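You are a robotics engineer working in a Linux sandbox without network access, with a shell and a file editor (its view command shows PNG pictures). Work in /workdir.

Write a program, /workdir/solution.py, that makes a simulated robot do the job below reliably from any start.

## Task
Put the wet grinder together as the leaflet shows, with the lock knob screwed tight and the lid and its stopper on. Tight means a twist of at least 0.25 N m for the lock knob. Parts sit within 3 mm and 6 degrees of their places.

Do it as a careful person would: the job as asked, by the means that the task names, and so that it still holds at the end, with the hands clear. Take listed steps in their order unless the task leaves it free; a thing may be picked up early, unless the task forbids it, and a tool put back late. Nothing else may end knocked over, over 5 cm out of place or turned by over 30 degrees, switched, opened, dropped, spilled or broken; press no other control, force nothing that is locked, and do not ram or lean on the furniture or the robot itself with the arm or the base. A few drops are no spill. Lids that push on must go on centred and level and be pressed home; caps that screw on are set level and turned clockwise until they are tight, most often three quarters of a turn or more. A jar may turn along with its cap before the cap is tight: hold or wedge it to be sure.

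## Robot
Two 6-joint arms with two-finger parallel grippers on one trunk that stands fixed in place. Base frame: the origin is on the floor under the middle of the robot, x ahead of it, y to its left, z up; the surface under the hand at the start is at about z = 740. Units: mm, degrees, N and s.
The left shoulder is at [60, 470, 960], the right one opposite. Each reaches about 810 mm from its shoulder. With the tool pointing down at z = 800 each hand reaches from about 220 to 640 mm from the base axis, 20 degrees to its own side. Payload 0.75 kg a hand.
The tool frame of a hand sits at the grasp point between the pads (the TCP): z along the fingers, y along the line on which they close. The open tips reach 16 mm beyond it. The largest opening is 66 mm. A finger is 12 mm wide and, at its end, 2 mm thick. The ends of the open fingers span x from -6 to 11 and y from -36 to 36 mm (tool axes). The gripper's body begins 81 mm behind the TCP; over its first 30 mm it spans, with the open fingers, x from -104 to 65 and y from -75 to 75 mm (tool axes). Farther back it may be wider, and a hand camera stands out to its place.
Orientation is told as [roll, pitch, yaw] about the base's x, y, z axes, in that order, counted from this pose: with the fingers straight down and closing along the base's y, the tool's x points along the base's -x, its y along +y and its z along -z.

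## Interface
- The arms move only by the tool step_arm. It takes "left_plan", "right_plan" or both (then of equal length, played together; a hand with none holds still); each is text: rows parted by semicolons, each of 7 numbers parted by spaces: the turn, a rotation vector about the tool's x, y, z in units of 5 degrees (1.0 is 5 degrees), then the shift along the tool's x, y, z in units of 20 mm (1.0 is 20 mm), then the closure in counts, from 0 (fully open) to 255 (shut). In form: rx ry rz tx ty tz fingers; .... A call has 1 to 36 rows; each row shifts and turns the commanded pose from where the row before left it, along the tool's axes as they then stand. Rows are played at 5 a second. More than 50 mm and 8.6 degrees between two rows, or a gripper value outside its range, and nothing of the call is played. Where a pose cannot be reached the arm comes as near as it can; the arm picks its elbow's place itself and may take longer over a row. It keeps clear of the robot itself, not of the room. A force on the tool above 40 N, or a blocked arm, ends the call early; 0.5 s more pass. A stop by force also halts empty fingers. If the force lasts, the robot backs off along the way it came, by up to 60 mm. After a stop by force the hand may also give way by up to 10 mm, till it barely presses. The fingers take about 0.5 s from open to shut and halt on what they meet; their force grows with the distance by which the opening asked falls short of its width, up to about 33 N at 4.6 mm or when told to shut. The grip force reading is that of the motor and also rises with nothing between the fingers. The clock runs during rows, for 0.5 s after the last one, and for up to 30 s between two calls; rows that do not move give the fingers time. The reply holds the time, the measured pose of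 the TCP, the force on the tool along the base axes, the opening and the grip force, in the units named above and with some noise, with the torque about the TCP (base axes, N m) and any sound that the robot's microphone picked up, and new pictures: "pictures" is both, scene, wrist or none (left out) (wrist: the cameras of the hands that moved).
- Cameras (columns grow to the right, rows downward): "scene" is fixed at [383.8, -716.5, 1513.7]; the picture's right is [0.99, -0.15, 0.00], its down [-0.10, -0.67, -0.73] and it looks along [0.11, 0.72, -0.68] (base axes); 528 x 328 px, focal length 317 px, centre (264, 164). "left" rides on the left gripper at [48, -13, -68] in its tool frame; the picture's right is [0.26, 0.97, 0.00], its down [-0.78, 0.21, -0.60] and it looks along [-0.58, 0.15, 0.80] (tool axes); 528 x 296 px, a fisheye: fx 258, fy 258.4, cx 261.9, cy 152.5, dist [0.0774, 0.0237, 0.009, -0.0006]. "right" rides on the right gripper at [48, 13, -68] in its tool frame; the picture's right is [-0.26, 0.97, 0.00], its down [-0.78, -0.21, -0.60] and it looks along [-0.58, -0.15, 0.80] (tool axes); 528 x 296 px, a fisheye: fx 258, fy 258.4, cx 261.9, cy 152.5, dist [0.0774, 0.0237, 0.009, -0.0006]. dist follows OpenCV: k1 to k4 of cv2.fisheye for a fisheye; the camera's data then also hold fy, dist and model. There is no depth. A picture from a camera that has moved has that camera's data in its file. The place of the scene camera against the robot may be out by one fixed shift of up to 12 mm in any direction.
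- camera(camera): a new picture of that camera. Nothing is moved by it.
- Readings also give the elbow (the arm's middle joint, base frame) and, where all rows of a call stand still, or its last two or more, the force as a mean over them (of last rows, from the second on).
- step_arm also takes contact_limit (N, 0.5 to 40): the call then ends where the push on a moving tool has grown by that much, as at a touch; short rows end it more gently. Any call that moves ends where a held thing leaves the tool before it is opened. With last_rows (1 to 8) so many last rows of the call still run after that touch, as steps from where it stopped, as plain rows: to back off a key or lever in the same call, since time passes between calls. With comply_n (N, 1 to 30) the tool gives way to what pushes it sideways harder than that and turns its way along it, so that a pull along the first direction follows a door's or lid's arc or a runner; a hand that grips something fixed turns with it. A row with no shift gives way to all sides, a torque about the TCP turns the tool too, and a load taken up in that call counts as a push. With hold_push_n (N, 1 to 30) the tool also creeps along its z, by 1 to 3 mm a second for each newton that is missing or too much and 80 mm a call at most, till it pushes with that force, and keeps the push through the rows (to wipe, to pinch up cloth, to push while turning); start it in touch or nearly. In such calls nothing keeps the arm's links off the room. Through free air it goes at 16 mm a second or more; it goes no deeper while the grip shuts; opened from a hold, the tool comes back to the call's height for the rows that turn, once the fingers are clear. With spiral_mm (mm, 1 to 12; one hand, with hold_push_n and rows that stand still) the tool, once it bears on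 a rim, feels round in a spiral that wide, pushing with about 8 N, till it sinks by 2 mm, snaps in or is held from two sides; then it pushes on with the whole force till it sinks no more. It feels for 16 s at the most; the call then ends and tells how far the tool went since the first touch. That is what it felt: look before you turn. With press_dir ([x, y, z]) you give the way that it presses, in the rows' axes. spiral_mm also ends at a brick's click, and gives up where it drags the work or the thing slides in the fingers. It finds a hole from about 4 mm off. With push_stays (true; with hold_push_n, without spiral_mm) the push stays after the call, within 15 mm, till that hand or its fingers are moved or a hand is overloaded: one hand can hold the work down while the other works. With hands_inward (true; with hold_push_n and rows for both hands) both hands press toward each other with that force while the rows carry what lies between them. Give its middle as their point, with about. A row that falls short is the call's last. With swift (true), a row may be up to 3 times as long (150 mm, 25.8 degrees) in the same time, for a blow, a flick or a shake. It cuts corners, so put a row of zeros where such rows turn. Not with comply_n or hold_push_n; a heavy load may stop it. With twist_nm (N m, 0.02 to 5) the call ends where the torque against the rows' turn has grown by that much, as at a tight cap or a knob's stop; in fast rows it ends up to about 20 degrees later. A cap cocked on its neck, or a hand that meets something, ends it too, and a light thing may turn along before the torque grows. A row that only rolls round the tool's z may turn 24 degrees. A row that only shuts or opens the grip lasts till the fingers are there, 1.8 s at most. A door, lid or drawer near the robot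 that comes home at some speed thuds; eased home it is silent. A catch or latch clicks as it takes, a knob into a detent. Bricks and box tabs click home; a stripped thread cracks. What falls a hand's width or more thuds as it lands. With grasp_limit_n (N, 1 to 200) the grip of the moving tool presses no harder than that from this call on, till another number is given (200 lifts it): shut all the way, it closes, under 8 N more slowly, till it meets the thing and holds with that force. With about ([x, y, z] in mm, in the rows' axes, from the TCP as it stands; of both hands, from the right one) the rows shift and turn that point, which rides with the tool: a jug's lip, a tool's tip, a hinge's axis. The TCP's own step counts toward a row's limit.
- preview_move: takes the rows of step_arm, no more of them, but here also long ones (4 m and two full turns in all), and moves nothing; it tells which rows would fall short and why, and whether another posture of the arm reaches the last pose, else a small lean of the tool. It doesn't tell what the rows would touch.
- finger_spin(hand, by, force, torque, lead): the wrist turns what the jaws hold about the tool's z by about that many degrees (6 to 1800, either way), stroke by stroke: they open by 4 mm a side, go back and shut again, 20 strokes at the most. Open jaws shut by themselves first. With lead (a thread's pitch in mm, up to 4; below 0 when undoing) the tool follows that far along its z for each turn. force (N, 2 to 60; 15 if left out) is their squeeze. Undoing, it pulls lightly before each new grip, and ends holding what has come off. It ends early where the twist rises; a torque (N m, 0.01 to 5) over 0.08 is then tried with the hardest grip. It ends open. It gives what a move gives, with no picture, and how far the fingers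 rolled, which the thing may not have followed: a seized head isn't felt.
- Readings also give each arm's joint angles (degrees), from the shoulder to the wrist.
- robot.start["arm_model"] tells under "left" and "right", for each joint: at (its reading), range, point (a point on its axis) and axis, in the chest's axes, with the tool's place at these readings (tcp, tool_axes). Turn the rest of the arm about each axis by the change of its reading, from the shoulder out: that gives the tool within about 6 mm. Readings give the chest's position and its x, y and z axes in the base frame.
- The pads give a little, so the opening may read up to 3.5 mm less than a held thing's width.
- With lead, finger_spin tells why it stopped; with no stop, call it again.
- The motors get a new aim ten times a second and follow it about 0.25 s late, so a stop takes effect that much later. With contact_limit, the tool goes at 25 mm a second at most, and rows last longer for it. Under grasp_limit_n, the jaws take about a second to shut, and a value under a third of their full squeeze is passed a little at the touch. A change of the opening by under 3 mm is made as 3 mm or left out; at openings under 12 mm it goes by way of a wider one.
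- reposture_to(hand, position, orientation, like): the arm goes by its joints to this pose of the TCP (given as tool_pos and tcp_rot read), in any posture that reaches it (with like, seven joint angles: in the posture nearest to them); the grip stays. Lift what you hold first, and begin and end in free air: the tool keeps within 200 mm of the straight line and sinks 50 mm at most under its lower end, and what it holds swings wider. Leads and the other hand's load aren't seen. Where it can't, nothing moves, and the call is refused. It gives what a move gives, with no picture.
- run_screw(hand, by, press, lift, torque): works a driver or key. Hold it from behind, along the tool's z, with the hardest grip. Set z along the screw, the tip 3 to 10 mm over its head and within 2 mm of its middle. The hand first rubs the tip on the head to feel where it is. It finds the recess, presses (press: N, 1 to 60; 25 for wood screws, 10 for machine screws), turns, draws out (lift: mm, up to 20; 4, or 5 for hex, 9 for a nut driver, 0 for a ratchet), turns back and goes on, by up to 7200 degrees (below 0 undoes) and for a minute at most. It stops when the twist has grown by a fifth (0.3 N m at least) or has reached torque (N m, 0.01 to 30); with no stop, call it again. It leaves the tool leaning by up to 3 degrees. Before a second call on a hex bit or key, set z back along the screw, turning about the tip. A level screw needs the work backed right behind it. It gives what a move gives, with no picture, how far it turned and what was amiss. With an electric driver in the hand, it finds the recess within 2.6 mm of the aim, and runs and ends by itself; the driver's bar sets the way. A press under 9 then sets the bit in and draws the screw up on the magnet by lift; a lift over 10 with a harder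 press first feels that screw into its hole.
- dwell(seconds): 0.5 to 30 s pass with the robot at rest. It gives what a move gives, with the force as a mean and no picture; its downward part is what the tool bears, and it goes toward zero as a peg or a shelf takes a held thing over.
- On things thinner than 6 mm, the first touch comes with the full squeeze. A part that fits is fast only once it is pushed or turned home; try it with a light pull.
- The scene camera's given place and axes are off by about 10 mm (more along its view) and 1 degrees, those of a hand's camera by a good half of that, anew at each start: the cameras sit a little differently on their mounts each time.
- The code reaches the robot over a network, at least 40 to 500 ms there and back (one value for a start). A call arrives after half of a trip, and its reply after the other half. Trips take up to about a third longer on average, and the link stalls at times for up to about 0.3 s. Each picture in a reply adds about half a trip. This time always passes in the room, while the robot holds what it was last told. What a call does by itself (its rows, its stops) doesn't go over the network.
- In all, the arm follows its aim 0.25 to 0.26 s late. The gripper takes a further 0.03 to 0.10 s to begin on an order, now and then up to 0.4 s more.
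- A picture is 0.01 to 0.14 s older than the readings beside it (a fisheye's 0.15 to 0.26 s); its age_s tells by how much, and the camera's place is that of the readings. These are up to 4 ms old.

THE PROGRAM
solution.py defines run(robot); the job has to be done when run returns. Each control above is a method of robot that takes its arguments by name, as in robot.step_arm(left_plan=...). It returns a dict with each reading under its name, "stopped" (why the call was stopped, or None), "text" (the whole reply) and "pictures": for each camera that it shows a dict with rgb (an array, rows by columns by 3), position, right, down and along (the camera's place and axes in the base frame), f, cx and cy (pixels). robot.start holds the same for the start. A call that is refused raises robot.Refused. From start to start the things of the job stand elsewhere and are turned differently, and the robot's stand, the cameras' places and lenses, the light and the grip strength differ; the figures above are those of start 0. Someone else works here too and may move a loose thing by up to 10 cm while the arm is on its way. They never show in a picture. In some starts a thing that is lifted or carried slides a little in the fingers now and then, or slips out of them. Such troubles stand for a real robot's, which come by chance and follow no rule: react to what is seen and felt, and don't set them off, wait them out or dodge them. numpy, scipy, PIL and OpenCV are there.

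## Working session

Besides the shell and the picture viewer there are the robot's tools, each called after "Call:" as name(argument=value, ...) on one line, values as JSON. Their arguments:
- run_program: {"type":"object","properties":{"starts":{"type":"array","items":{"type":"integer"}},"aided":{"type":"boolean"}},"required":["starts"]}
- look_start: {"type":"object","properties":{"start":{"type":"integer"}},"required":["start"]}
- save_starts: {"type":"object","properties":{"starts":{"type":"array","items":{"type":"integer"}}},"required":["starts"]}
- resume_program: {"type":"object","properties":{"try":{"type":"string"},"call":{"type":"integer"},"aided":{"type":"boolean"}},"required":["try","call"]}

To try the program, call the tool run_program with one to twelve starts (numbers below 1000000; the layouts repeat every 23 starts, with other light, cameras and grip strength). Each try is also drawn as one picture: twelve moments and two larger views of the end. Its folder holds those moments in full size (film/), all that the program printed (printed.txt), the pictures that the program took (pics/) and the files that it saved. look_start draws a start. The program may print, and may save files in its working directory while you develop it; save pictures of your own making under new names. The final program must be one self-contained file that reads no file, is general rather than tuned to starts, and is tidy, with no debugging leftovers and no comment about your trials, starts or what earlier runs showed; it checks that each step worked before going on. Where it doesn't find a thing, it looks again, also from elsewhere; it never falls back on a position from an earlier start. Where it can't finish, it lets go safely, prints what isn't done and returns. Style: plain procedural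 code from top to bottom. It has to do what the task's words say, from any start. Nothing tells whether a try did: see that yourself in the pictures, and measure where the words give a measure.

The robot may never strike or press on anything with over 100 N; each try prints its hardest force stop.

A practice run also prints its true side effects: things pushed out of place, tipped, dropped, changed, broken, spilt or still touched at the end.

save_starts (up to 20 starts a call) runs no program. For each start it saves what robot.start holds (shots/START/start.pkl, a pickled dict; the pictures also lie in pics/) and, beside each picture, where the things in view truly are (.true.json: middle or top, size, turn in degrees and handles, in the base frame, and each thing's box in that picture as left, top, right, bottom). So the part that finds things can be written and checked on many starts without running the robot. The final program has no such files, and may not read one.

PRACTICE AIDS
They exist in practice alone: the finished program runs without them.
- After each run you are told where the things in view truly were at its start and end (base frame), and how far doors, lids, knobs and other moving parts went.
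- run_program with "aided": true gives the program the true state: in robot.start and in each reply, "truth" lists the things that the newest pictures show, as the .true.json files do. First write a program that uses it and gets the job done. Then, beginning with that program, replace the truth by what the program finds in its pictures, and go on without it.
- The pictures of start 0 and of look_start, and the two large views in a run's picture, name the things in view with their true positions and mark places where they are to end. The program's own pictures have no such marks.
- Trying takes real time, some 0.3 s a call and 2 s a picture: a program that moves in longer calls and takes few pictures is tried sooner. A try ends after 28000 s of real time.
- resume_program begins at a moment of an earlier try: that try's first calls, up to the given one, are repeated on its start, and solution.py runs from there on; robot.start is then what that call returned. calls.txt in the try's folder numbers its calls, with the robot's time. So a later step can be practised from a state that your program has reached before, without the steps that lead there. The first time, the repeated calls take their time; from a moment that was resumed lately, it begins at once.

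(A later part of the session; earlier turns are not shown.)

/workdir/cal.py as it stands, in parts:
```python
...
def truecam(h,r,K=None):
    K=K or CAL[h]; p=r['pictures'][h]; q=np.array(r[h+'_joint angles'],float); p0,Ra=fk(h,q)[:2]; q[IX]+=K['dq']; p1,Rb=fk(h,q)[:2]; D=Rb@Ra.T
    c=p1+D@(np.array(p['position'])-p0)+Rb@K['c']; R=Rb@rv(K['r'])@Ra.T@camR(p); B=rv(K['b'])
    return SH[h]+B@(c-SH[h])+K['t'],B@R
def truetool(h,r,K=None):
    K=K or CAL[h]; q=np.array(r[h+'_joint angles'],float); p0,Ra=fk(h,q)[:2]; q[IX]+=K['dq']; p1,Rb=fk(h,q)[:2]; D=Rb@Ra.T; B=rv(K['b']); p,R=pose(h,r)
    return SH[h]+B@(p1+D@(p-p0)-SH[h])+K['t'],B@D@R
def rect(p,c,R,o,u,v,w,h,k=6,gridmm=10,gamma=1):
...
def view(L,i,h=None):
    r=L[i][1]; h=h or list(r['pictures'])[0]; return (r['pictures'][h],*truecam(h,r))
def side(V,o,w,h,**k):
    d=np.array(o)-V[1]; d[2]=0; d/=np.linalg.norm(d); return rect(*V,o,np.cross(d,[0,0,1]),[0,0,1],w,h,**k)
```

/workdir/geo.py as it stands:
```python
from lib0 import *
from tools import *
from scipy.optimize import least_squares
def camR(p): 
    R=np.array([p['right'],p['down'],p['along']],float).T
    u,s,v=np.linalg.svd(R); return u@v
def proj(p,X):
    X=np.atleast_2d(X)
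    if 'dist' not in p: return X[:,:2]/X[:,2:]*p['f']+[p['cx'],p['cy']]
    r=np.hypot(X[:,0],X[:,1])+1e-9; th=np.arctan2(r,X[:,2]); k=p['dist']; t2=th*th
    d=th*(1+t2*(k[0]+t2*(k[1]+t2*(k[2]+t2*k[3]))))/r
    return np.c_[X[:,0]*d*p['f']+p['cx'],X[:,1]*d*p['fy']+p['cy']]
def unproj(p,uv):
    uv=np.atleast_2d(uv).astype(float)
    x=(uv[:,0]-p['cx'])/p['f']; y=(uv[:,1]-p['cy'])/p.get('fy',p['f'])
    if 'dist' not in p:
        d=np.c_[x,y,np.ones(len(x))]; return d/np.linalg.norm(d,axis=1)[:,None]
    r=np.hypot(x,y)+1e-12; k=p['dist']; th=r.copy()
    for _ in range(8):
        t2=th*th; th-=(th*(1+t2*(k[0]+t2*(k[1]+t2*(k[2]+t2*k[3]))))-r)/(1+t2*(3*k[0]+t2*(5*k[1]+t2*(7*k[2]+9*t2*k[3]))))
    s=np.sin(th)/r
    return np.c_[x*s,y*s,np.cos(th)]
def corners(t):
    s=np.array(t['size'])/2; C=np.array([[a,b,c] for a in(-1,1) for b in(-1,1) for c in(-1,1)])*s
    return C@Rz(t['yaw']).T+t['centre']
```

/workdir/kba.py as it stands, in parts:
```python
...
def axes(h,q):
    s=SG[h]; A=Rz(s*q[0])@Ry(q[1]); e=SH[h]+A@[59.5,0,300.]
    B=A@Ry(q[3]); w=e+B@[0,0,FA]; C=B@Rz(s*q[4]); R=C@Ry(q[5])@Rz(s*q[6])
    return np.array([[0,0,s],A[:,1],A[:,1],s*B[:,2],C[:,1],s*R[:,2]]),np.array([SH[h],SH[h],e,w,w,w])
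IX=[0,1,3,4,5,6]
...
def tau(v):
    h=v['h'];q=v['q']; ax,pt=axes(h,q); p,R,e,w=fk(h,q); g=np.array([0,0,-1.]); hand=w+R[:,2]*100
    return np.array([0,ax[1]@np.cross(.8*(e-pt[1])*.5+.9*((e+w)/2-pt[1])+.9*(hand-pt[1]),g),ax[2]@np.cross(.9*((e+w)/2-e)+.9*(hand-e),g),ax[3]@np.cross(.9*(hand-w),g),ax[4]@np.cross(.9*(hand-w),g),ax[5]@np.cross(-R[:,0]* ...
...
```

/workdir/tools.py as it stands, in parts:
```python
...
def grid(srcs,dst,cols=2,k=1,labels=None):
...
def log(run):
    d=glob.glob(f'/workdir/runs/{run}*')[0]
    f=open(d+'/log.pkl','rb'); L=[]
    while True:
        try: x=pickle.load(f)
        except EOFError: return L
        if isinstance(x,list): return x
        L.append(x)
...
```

View /workdir/tmp/a.png

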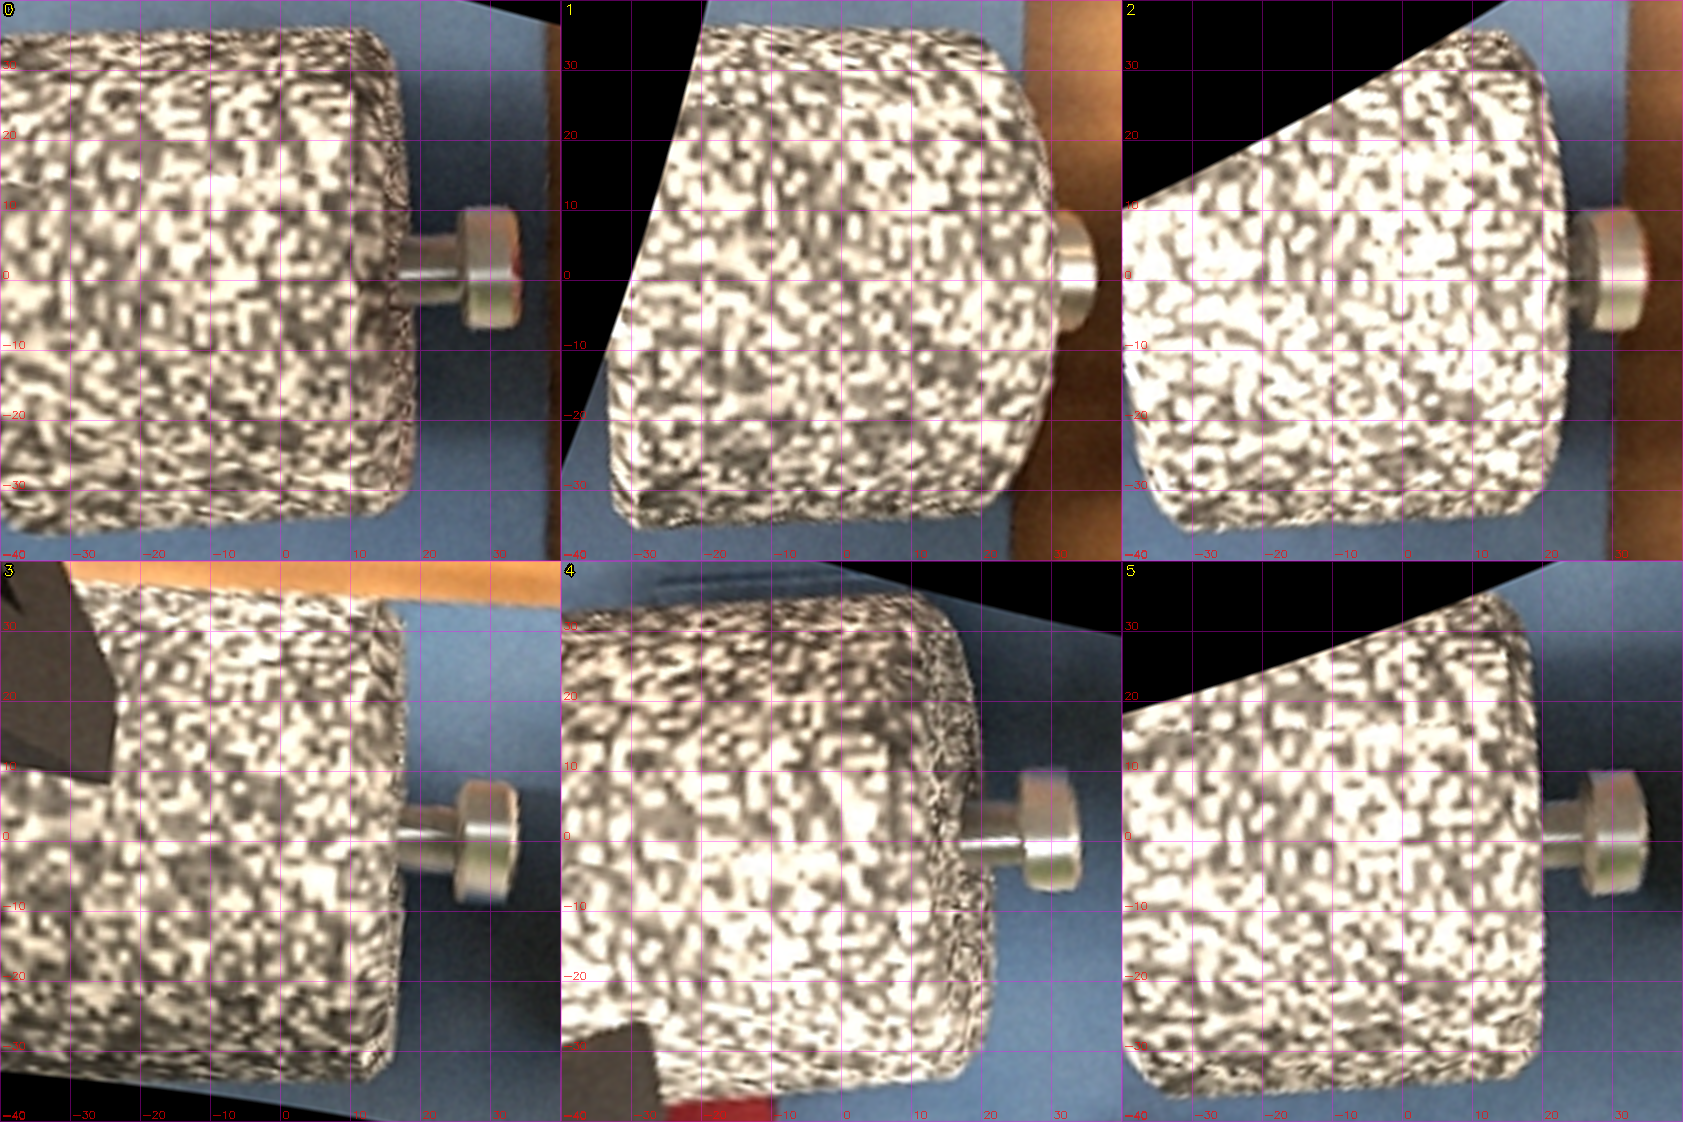

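View /workdir/tmp/b.png

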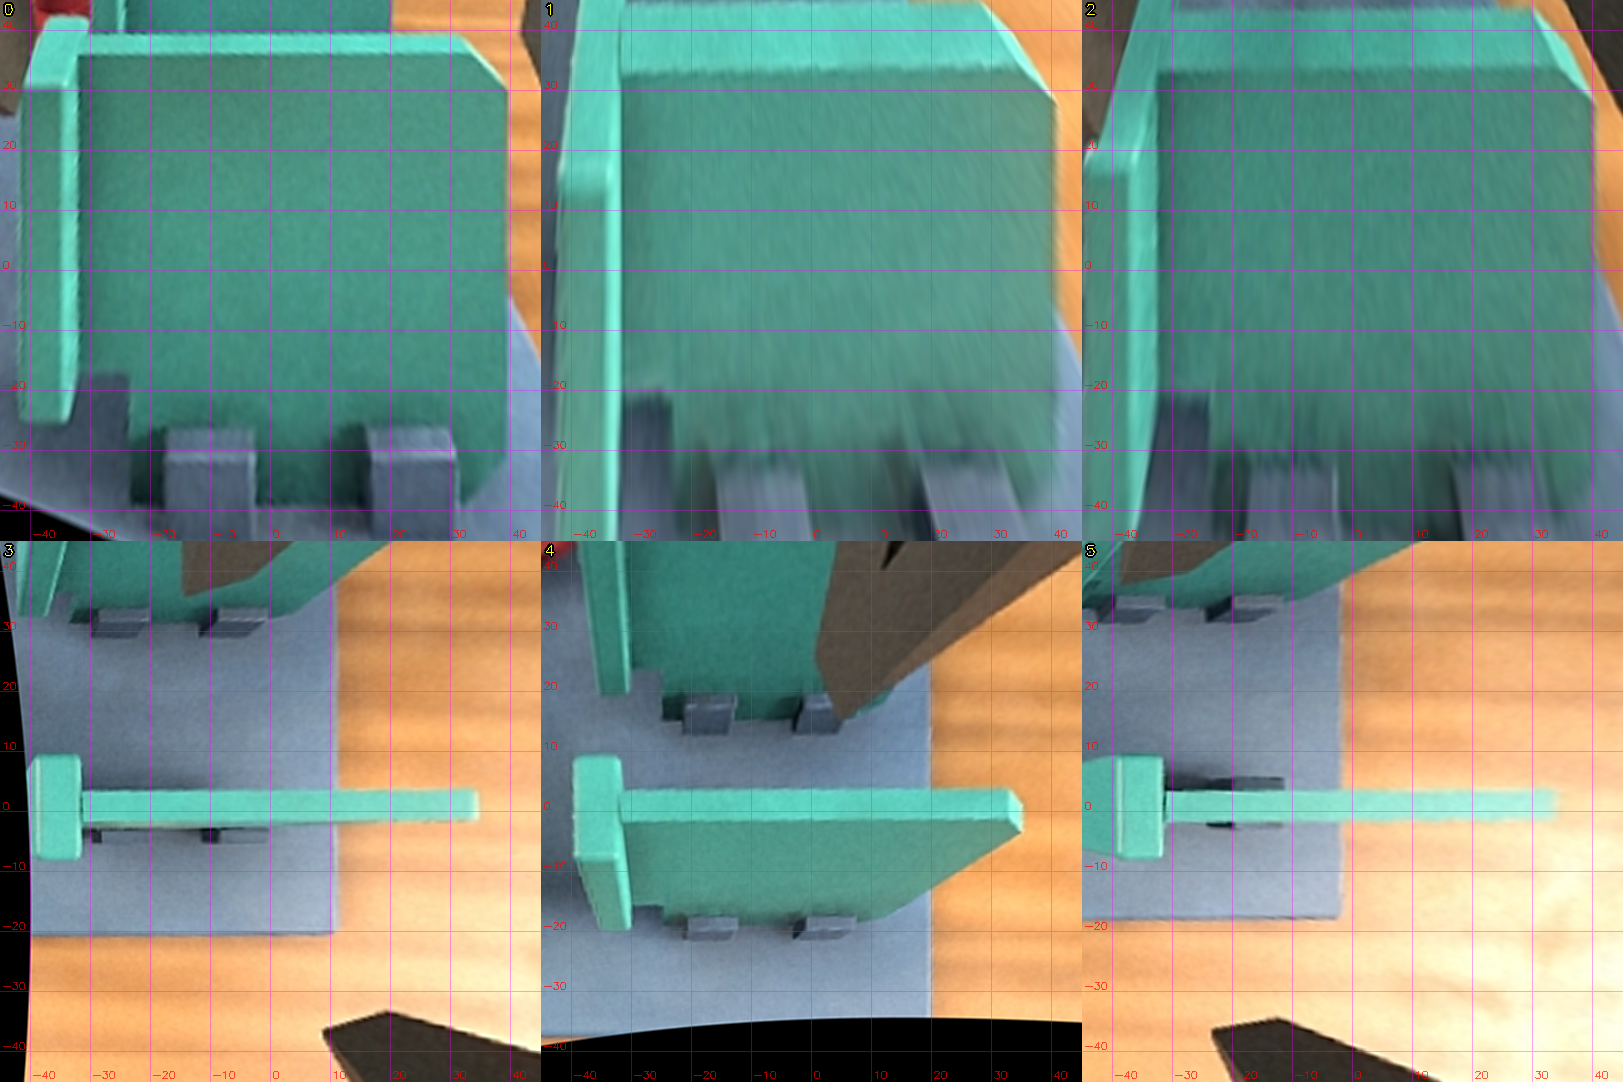

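```bash
cd /workdir; python3 -c "
from cal import *
L=log('006')
def top(i,o,w,k): return rect(*view(L,i),o,[1,0,0],[0,1,0],w,w,k=k,gamma=1.5)
ims=[side(view(L,31),[507,-302.5,763],35,35,k=6,gamma=.7),top(30,[507,-302.5,778],35,6),side(view(L,39),[642,-357,752],35,35,k=6,gamma=.5),top(38,[642,-357,764],35,6),
 top(34,[575,-195,764],35,6),top(33,[575,-195,752],35,6),side(view(L,42),[734.5,-298.5,746],35,35,k=6),top(41,[734.5,-298.5,752],35,6),
 side(view(L,56),[643,499,820],35,35,k=6),top(55,[643,499,836],35,6),top(52,[389,423,813],35,6),top(53,[389,423,813],35,6)]
grid(ims,'tmp/a.png',4)
for s in range(23):
    T={}
    for c in('scene','left','right'):
        for t in json.load(open(f'shots/{s}/pics/000_{c}.true.json'))['things']: T.setdefault(t['name'],{})[tuple(t['centre'])]=t
    g=lambda n:' '.join('%d,%d'%c[:2] for c in T.get(n,{}))
    b=list(T['grinder base'].values())[0]; c=b['centre']
    print(s,'base',g('grinder base'),int(b['yaw']),'dl %d dr %d'%(np.hypot(c[0]-60,c[1]-470),np.hypot(c[0]-60,c[1]+470)),'| drum',g('grinder drum'),'| lid',g('grinder lid'),'| mat',g('draining board'),[t['yaw'] for t in T.get('draining board',{}).values()],'| rol',g('stone roller'),'| hol',g('roller holder'))
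"
```

```text
0 base 500,86 -76 dl 584 dr 709 | drum 390,421 | lid 645,496 | mat 490,-260 [-90.0] | rol 419,-137 419,-242 | hol 680,-166
1 base 518,92 93 dl 593 dr 724 | drum 392,411 | lid 632,380 | mat 490,-260 [-90.0] | rol 419,-137 419,-242 | hol 648,-122
2 base 457,79 80 dl 557 dr 677 | drum 318,416 | lid 597,383 | mat 475,380 440,-260 [-89.0, -90.0] | rol 369,-137 369,-242 | hol 596,-125
3 base 503,125 -90 dl 561 dr 741 | drum 383,507 | lid 644,400 | mat 490,-260 523,411 [-90.0, -95.0] | rol 419,-137 419,-242 | hol 690,-132
4 base 532,123 -87 dl 585 dr 757 | drum 366,504 | lid 646,487 | mat 512,408 490,-260 [-90.0, -90.0] | rol 419,-137 419,-242 | hol 703,-151
5 base 526,119 -83 dl 583 dr 751 | drum 387,413 | lid 681,541 | mat 490,-210 508,446 [-90.0, -87.0] | rol 419,-87 419,-192 | hol 667,-171
6 base 475,92 -89 dl 561 dr 698 | drum 325,378 | lid 635,464 | mat 440,-260 460,393 [-78.0, -90.0] | rol 301,-102 366,-257 | hol 657,-142
7 base 495,105 -91 dl 567 dr 721 | drum 394,391 | lid 633,428 | mat 490,-260 [-90.0] | rol 419,-137 419,-242 | hol 644,-140
8 base 531,126 177 dl 583 dr 759 | drum 380,515 | lid 644,428 | mat 490,-260 522,430 [-90.0, -91.0] | rol 419,-137 419,-242 | hol 721,-148
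9 base 488,110 -89 dl 559 dr 720 | drum 367,424 | lid 637,390 | mat 490,-260 [-90.0] | rol 419,-137 419,-242 | hol 708,-144
10 base 479,102 -94 dl 557 dr 709 | drum 381,450 | lid 679,484 | mat  [] | rol 419,-137 419,-242 | hol 570,-124
11 base 494,72 -90 dl 588 dr 694 | drum 379,378 | lid 649,400 | mat 528,395 489,-252 [-88.0, -90.0] | rol 418,-129 417,-234 | hol 573,-186
12 base 486,53 -86 dl 596 dr 674 | drum 381,407 | lid 678,459 | mat 490,-260 507,378 [-90.0, -88.0] | rol 419,-137 419,-242 | hol 643,-137
13 base 472,78 -84 dl 568 dr 685 | drum 371,356 | lid 698,485 | mat 524,395 482,-257 [-88.0, -92.0] | rol 414,-131 411,-236 | hol 632,-243
14 base 480,130 -2 dl 540 dr 732 | drum 385,459 | lid 631,497 | mat 474,-277 [-96.0] | rol 417,-146 405,-251 | hol 572,-167
15 base 514,138 -70 dl 562 dr 758 | drum 368,517 | lid 646,468 | mat 524,465 [-89.0] | rol 419,-87 419,-192 | hol 598,-107
16 base 497,77 -4 dl 587 dr 700 | drum 371,434 | lid 632,353 | mat 490,-260 [-90.0] | rol 419,-137 419,-242 | hol 592,-134
17 base 534,142 -101 dl 576 dr 774 | drum 392,437 | lid 634,452 | mat 512,444 490,-210 [-87.0, -90.0] | rol 419,-87 419,-192 | hol 611,-111
18 base 496,92 -93 dl 577 dr 711 | drum 386,393 | lid 646,450 | mat 490,-260 515,381 [-90.0, -87.0] | rol 419,-137 419,-242 | hol 575,-140
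19 base 494,112 -89 dl 562 dr 726 | drum 375,420 | lid 644,421 | mat 490,-260 522,423 [-90.0, -91.0] | rol 419,-137 419,-242 | hol 680,-144
20 base 521,85 -79 dl 600 dr 721 | drum 373,425 | lid 642,434 | mat 490,-260 520,424 [-90.0, -85.0] | rol 419,-137 419,-242 | hol 686,-145
21 base 407,53 -91 dl 542 dr 627 | drum 365,372 | lid 599,352 | mat 390,-260 430,334 [-90.0, -88.0] | rol 319,-137 319,-242 | hol 600,-156
22 base 504,87 -93 dl 586 dr 712 | drum 390,379 | lid 632,376 | mat 510,378 [-91.0] | rol 419,-137 419,-242 | hol 575,-140
```

View /workdir/tmp/a.png

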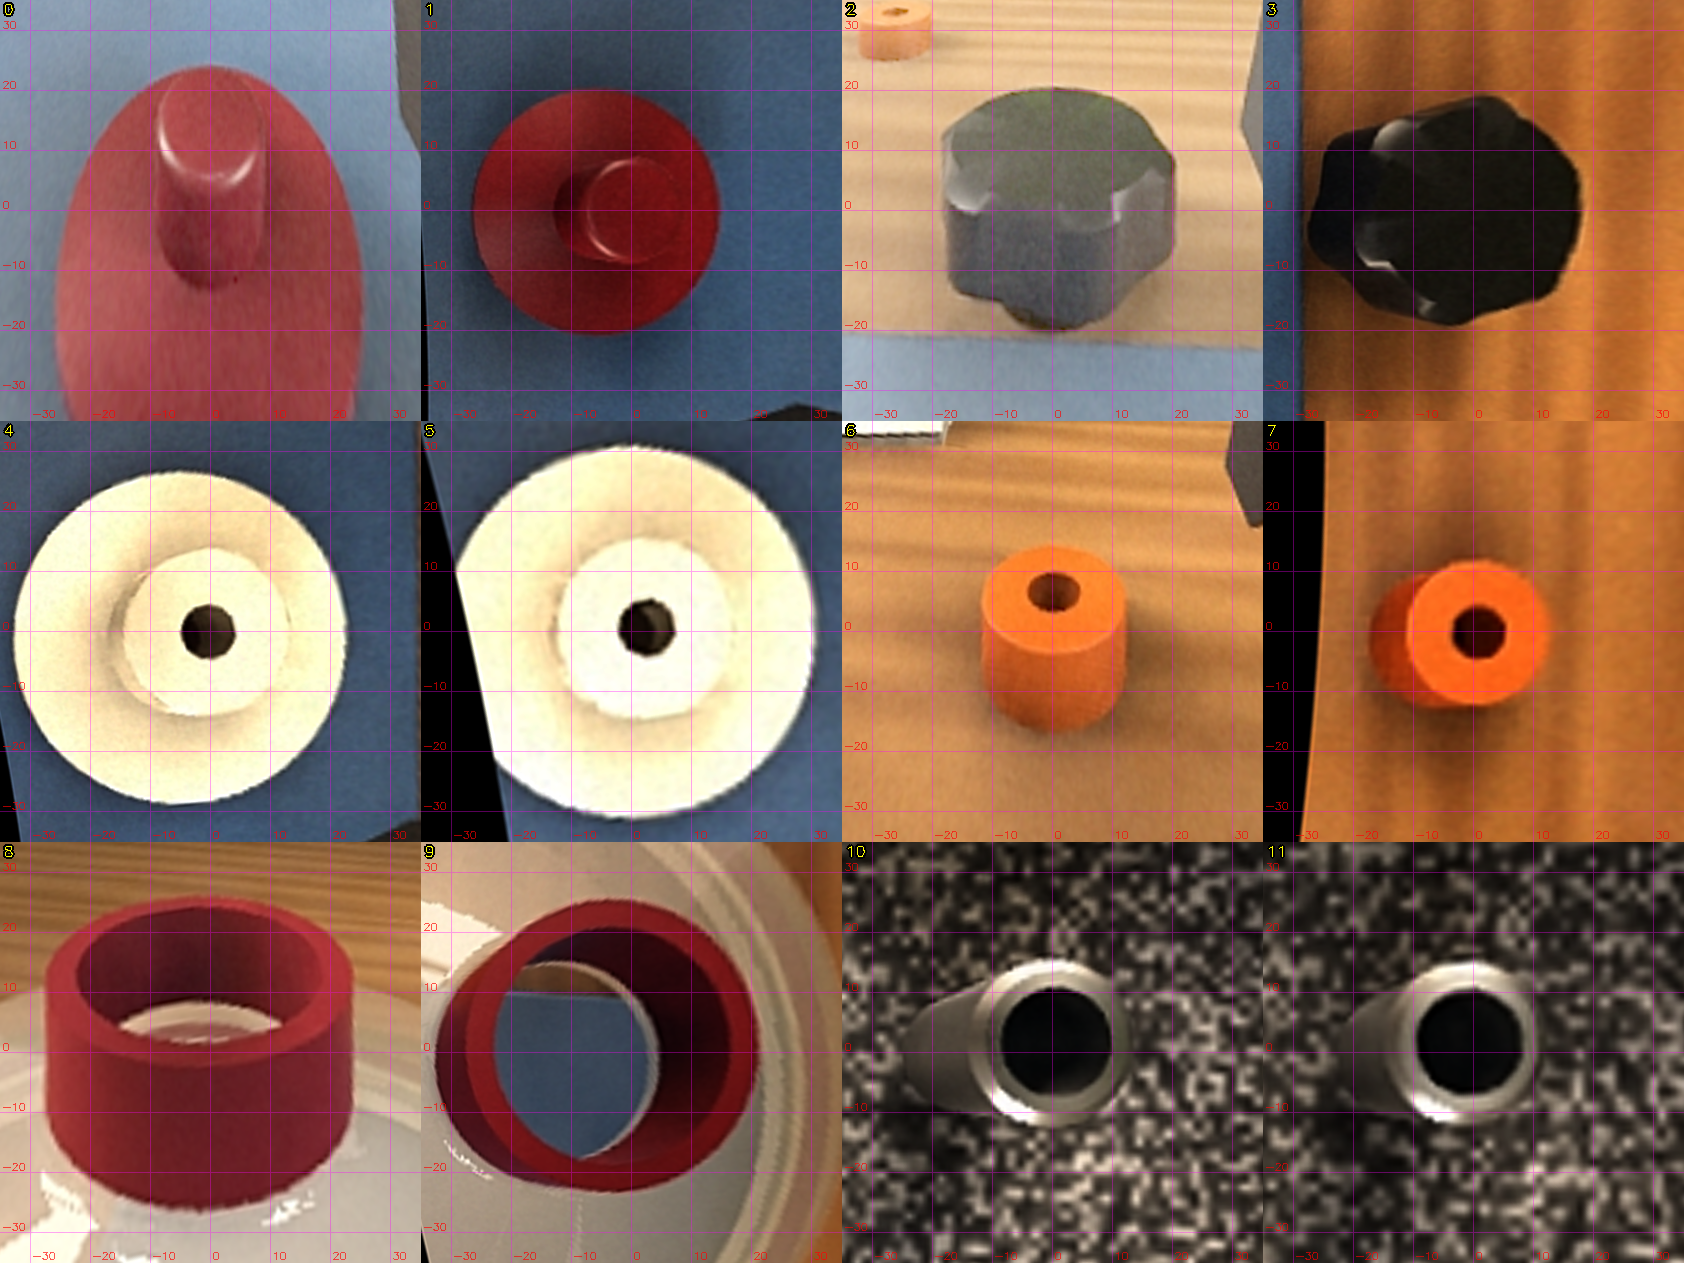

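```bash
cd /workdir; python3 -c "
from cal import *
L=log('008')
for i,(n,r) in enumerate(L):
    if 'left' in r['pictures']:
        c,R=truecam('left',r); p,T=truetool('right',r); print(i,n,T.T@(c-p),r['right_opening'])
"
```

```text
0 bg [ 427.4  634.4 -104.4] 66.0
1 g0 [ -40.6 -345.6 -114.7] 66.0
2 g0 [-202.8 -281.5 -101.9] 66.0
3 g0 [-322.3 -136.4 -100.2] 66.0
4 g0 [-348.9   43.  -101.7] 66.0
5 g0 [-281.1  211.4 -100.8] 66.0
6 g0 [-136.9  324.1 -101.6] 66.0
7 g0 [  43.7  349.4 -102.4] 66.0
8 g0 [ 213.2  279.5 -101.2] 66.0
9 g0 [ 324.3  136.1 -102.3] 66.0
10 g0 [ 349.   -43.4 -101.1] 66.0
11 g0 [ 281.9 -211.2 -103. ] 66.0
12 g0 [ 135.3 -323.2 -104.9] 66.0
13 g255 [ 135.8 -322.   -99.6] 0.0
14 g255 [ 281.3 -209.3 -101.6] 0.0
15 g255 [ 348.3  -44.9 -101. ] 0.0
16 g255 [ 324.4  137.7 -102.3] 0.0
17 g255 [ 214.7  279.7 -103.8] 0.0
18 g255 [  40.7  350.1 -102.6] 0.0
19 g255 [-135.3  326.  -103.6] 0.0
20 g255 [-280.7  214.  -103.6] 0.0
21 g255 [-348.5   43.7 -102.2] 0.0
22 g255 [-322.1 -138.6  -98.4] 0.0
23 g255 [-210.9 -280.3  -99.4] 0.0
24 g255 [ -44.6 -348.  -100.5] 0.0
25 g0 [ 174.3 -215.4  144.9] 65.4
26 g0 [ -35.5 -270.1  151.1] 65.4
27 g0 [-218.9 -163.8  151.4] 65.4
28 g0 [-269.    31.5  153.5] 65.4
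29 g0 [-164.4  217.1  151.2] 65.4
30 g0 [ 32.  268.4 150.3] 65.4
31 g0 [216.1 164.3 149.2] 65.4
32 g0 [269.2 -31.9 149.1] 65.4
33 g255 [269.6 -36.8 148.6] 0.0
34 g255 [216.  165.1 149.1] 0.0
35 g255 [ 33.3 271.7 148.8] 0.0
36 g255 [-167.6  217.7  147.9] 0.0
37 g255 [-270.7   35.2  149.4] 0.0
38 g255 [-215.9 -167.6  149.2] 0.0
39 g255 [ -31.5 -270.9  149.4] 0.0
40 g255 [ 165.2 -216.8  149.5] 0.0
```

```bash
cd /workdir; python3 -c "
from cal import *
L=log('008')
def tv(i,o,w,h,k):
    r=L[i][1]; c,R=truecam('left',r); p,T=truetool('right',r); d=T.T@(c-p)
    u=np.array([0,1.,0]) if abs(d[0])>abs(d[1]) else np.array([1.,0,0])
    return rect(r['pictures']['left'],c,R,p+T@np.array(o),T@u,T[:,2],w,h,k=k,gamma=.5,gridmm=20)
grid([tv(i,[0,0,-90],130,130,2) for i in (10,15,4,7,18,1)],'tmp/a.png',3,labels=[10,15,4,7,18,1])
grid([tv(i,[0,0,-35],80,60,4) for i in (32,33,28,37)],'tmp/b.png',2)
"
```

```text
(no output)
```

View /workdir/tmp/a.png

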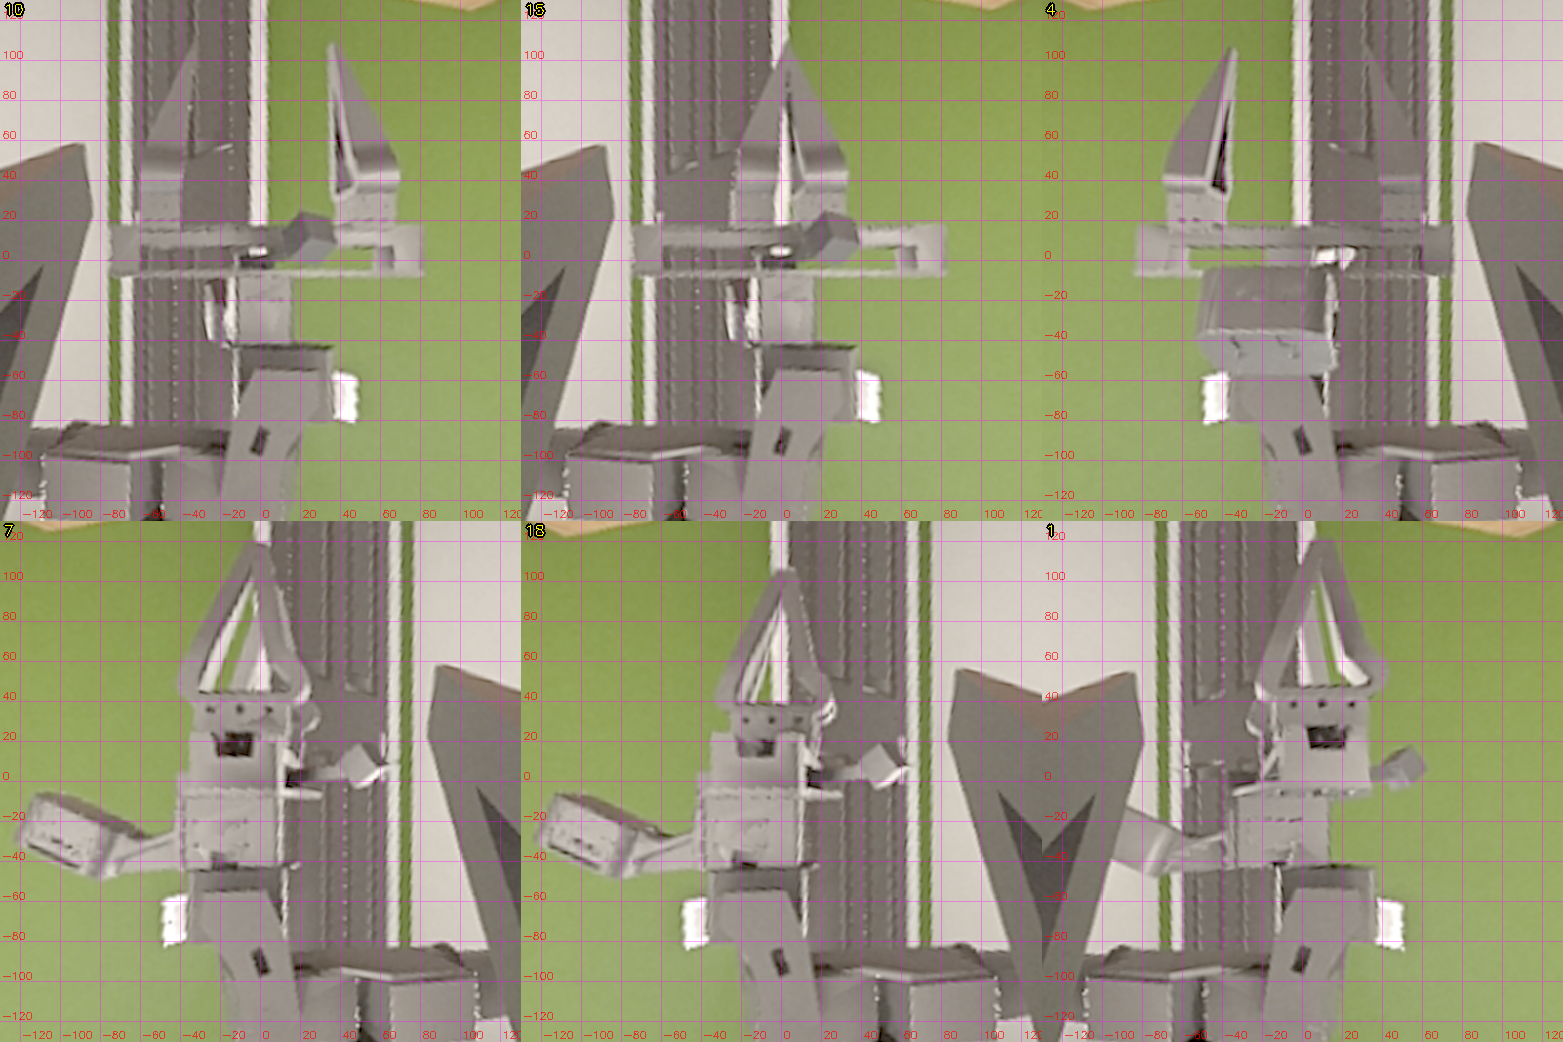

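View /workdir/tmp/b.png

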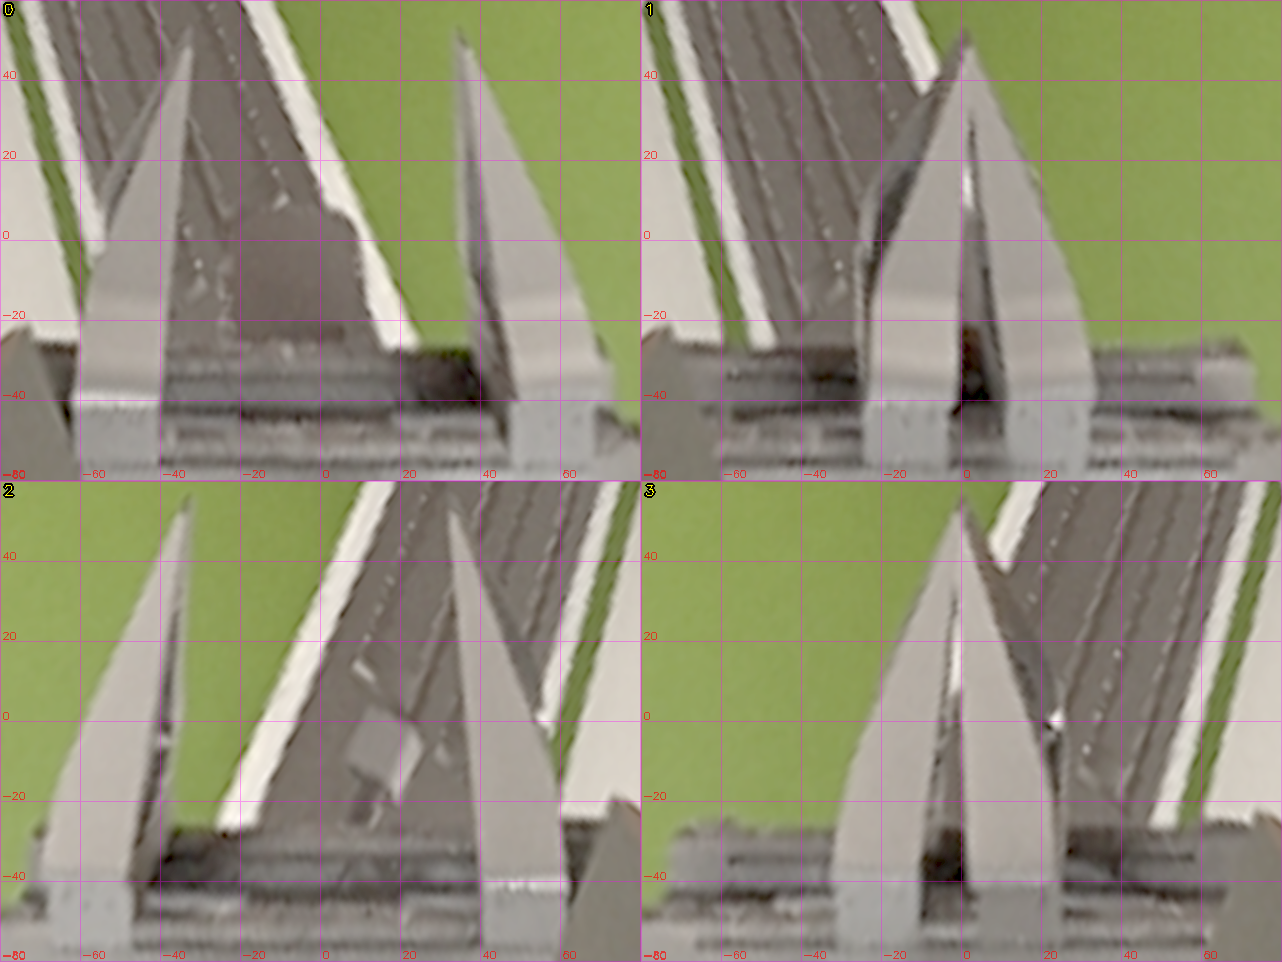

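```bash
cd /workdir; sed -n '/^def run/,$p' runs/009_start1/solution.py | head -60; tail -n +100 runs/009_start1/solution.py | head -40; head -c 1500 runs/009_start1/printed.txt; python3 -c "
from tools import *
L=log('009_start1'); print(len(L), L[5])
"
```

```text
def run(robot):
    init(robot); h='left'
    S.cmd={k:pose(k) for k in('left','right')}
    q=joints(h); p=np.array([470,130,1070.])
    q1=ik(h,p,tool(azim(h,p),28)); cmove(h,line(q,q1,15),'go'); q=q1
    for k in range(3): cmove(h,[q],'rest')
    for j in (0,1,3,4,5,6):
        d=np.zeros(7); d[j]=.25 if j<4 else .4
        for s in [1]*6+[-1]*12+[1]*6:
            q=q+s*d; cmove(h,[q],'j%d'%j)
    rng=np.random.default_rng(0)
    for k in range(40):
        p=rng.uniform([300,200,950],[600,550,1100]); q1=ik(h,p,tool(azim(h,p)+rng.uniform(-50,50),rng.uniform(0,60),rng.uniform(-100,100)))
        if not ok(q1,5) or q1[5]<15 or q1[3]<22: continue
        if min(fk(h,q+(q1-q)*s)[0][2]-(1050 if np.hypot(*(fk(h,q+(q1-q)*s)[0][:2]-[500,86]))<170 else 930) for s in np.linspace(0,1,10))<0: continue
        cmove(h,line(q,q1,int(np.abs(q1-q).max()/6)+2)[:17],'r'); cmove(h,[q1],'r2'); q=q1
        d=rng.normal(size=7)*[1,1,0,1,2,2,2]
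        q=q+d; cmove(h,[q],'r3'); cmove(h,[q],'r4')
    r=step(h,rs,**kw); S.cmd[h]=(p,R)
    save(name,dict(q=np.array(qs[-1]),m=joints(h),pose=pose(h),F=r[h+'_ft_force'],T=r[h+'_wrist_torque'],t=r['t'],h=h)); return r
def line(q0,q1,n): return [q0+(q1-q0)*(i+1)/n for i in range(n)]
def run(robot):
    init(robot); h='left'
    S.cmd={k:pose(k) for k in('left','right')}
    q=joints(h); p=np.array([470,130,1070.])
    q1=ik(h,p,tool(azim(h,p),28)); cmove(h,line(q,q1,15),'go'); q=q1
    for k in range(3): cmove(h,[q],'rest')
    for j in (0,1,3,4,5,6):
        d=np.zeros(7); d[j]=.25 if j<4 else .4
        for s in [1]*6+[-1]*12+[1]*6:
            q=q+s*d; cmove(h,[q],'j%d'%j)
    rng=np.random.default_rng(0)
    for k in range(40):
        p=rng.uniform([300,200,950],[600,550,1100]); q1=ik(h,p,tool(azim(h,p)+rng.uniform(-50,50),rng.uniform(0,60),rng.uniform(-100,100)))
        if not ok(q1,5) or q1[5]<15 or q1[3]<22: continue
        if min(fk(h,q+(q1-q)*s)[0][2]-(1050 if np.hypot(*(fk(h,q+(q1-q)*s)[0][:2]-[500,86]))<170 else 930) for s in np.linspace(0,1,10))<0: continue
        cmove(h,line(q,q1,int(np.abs(q1-q).max()/6)+2)[:17],'r'); cmove(h,[q1],'r2'); q=q1
        d=rng.normal(size=7)*[1,1,0,1,2,2,2]
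        q=q+d; cmove(h,[q],'r3'); cmove(h,[q],'r4')
152 ('j0', {'q': array([40.16784112, 15.8572625 ,  0.        , 71.46817288,  0.        ,
       64.67456462,  0.        ]), 'm': array([39.7, 15.5,  0. , 71.5,  0.4, 64.7, -0.3]), 'pose': (array([ 468.6,  129.3, 1072.6]), array([[-0.67645624,  0.64200804,  0.36087758],
       [ 0.56360209,  0.76668404, -0.30748701],
       [-0.47408821, -0.00461015, -0.88046528]])), 'F': [2.9, -0.7, 2.6], 'T': [0.09, 0.14, -0.02], 't': 7.9, 'h': 'left'})
```

```bash
cd /workdir; python3 -c "
from kba import *
L=log('009_start1')
D=[];TT=[];G=[]
for n,r in L:
    ax,pt=axes('left',r['m']); p=r['pose'][0]
    t=np.einsum('ij,ij->i',ax,np.cross(p-pt,r['F']))/1000+ax@np.array(r['T'])
    D.append((r['q']-r['m'])[IX]); TT.append(t); G.append(tau(dict(h='left',q=r['m'])))
D=np.array(D);TT=np.array(TT);G=np.array(G)
for j in range(6):
    k=np.array([n=='j%d'%IX[j] for n,r in L])
    a=np.polyfit(D[k,j],TT[k,j],1); print(j,a,'Nm/rad',a[0]*57.3,'resid',np.std(np.polyval(a,D[k,j])-TT[k,j]),'\n  lag',D[k,j],'\n  tau',TT[k,j])
for n,r in L[:12]: print(n,r['q']-r['m'],r['F'],r['T'],r['t'])
"; cat runs/009_start1/printed.txt | tail; head -20 runs/009_start1/calls.txt
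```

```text
0 [-0.76  0.15] Nm/rad -43.47162667597771 resid 0.24855358216438253 
  lag [ 0.22  0.47  0.42  0.47  0.62  0.47  0.22 -0.03 -0.28 -0.23 -0.18 -0.43 -0.28 -0.33 -0.38 -0.23 -0.18 -0.13  0.12  0.37  0.42  0.27  0.42  0.47] 
  tau [ 0.18 -0.68 -0.11 -0.51 -0.24  0.16  0.01  0.53  0.29  0.58  0.44  0.13  0.38  0.65  0.19  0.23  0.44  0.15  0.18 -0.3  -0.16 -0.6   0.17 -0.11]
1 [-0.98 -0.37] Nm/rad -55.87715724349325 resid 0.6707103201349894 
  lag [ 0.31  0.36  0.31  0.46  0.21  0.36  0.11 -0.14 -0.39 -0.64 -0.89 -0.94 -1.19 -1.24 -1.19 -1.34 -1.29 -1.54 -1.19 -0.94 -0.69 -0.44 -0.19  0.06] 
  tau [-0.27 -1.17 -0.17 -1.33  0.59 -0.73 -0.07 -0.8  -0.35 -0.29  1.47 -0.12  1.2   1.57  1.13  2.43  0.65  0.93 -0.19  0.13 -0.84 -0.67 -0.1  -0.08]
2 [-3.96  0.98] Nm/rad -226.63056716998338 resid 1.2090227917201068 
  lag [ 0.42  0.07  0.32  0.47  0.42  0.37  0.12 -0.13 -0.38 -0.33 -0.28 -0.13 -0.38  0.07 -0.08 -0.13  0.02 -0.03  0.22  0.47  0.62  0.47 -0.18  0.07] 
  tau [-0.7  -1.13 -1.4  -0.67  0.95 -1.69  0.95  2.83  0.82  2.8   1.43  2.49  2.44  2.77  2.83  2.7  -0.05  2.91 -1.06 -1.11 -1.06 -1.6  -0.66  0.74]
3 [-0.35 -0.06] Nm/rad -19.94347560489603 resid 0.1023725532812415 
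  lag [ 0.3  0.2  0.3  0.3  0.2  0.3 -0.1 -0.2 -0.2 -0.3 -0.2 -0.2 -0.3 -0.3 -0.4 -0.4 -0.3 -0.4  0.   0.  -0.3  0.1 -0.  -0. ] 
  tau [-0.18 -0.11 -0.22 -0.18 -0.21 -0.05 -0.19 -0.11 -0.02  0.01 -0.08  0.05  0.18 -0.1   0.14  0.21  0.12  0.15 -0.09 -0.14 -0.06  0.19  0.01 -0.08]
4 [-2.28 -0.37] Nm/rad -130.70407290310035 resid 0.41583652030829976 
  lag [ 0.17  0.37 -0.23 -0.13 -0.03  0.17 -0.33 -0.53 -0.63 -0.93 -0.53 -0.63 -0.73 -0.33 -0.23 -0.23 -0.63 -0.83 -0.33 -0.43 -0.03  0.07  0.07 -0.23] 
  tau [-1.36 -1.22  0.17 -0.08 -0.15  0.08  0.53  0.32  0.63  1.52  1.38  0.9   1.12 -0.24 -0.5  -0.07  1.65  1.69  0.77  1.1  -0.05 -0.79 -1.    0.6 ]
5 [-0.16  0.03] Nm/rad -9.32740185830974 resid 0.04497114356392208 
  lag [ 0.4  0.7  1.1  0.6  0.6  0.6  0.2  0.2 -0.2 -0.4 -0.6 -0.1 -0.3 -0.5 -0.1 -0.5  0.  -0.4  0.   0.4  0.4  0.7  0.5  0.9] 
  tau [ 0.   -0.1  -0.11 -0.09 -0.1  -0.11 -0.1   0.06  0.01  0.1   0.13  0.08  0.13  0.12  0.05  0.06  0.09  0.06  0.11 -0.04 -0.1  -0.04 -0.1  -0.1 ]
go [-0.03  0.36  0.    0.07 -0.1  -0.23 -0.1 ] [0.1, -0.4, 3.3] [0.02, 0.16, 0.09] 3.6
rest [-0.03  0.36  0.    0.07 -0.1  -0.13  0.  ] [0.8, -1.1, 3.0] [0.03, 0.16, 0.06] 4.5
rest [-0.03  0.36  0.    0.07 -0.1  -0.13  0.  ] [-0.4, -0.8, 3.0] [-0.01, 0.14, 0.08] 5.3
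rest [-0.03  0.36  0.    0.07 -0.1  -0.13  0.  ] [0.8, 0.3, 2.1] [0.0, 0.15, 0.1] 6.2
j0 [ 0.22  0.36  0.    0.07 -0.2  -0.13  0.2 ] [-1.2, 0.4, 1.6] [0.11, 0.07, 0.06] 7.1
j0 [ 0.47  0.36  0.   -0.03 -0.4  -0.03  0.3 ] [2.9, -0.7, 2.6] [0.09, 0.14, -0.02] 7.9
j0 [ 0.42  0.26  0.   -0.03 -0.1  -0.13  0.3 ] [-3.7, 3.4, -2.3] [-0.11, -0.06, -0.01] 8.8
j0 [ 0.47  0.26  0.   -0.03 -0.1  -0.23  0.3 ] [-2.5, 3.4, -0.7] [-0.01, -0.1, -0.01] 9.7
j0 [ 0.62  0.26  0.   -0.03 -0.2  -0.23  0.3 ] [-5.2, 5.0, -2.1] [-0.02, -0.12, 0.01] 10.5
j0 [ 0.47  0.16  0.   -0.03 -0.2  -0.23  0.3 ] [-4.6, 3.7, -1.7] [-0.04, -0.03, -0.06] 11.4
j0 [ 0.22  0.16  0.   -0.03 -0.2  -0.23  0.2 ] [-4.0, 3.4, -1.5] [-0.05, -0.03, 0.01] 12.2
j0 [-0.03  0.16  0.   -0.03 -0.2  -0.23  0.2 ] [-1.9, 0.2, 0.2] [0.03, -0.02, 0.05] 13.1
1 3.6 s step_arm
2 4.5 s step_arm
3 5.3 s step_arm
4 6.2 s step_arm
5 7.1 s step_arm
6 7.9 s step_arm
7 8.8 s step_arm
8 9.7 s step_arm
9 10.5 s step_arm
10 11.4 s step_arm
11 12.2 s step_arm
12 13.1 s step_arm
13 14.0 s step_arm
14 14.8 s step_arm
15 15.7 s step_arm
16 16.6 s step_arm
17 17.4 s step_arm
18 18.4 s step_arm
19 19.2 s step_arm
20 20.1 s step_arm
```

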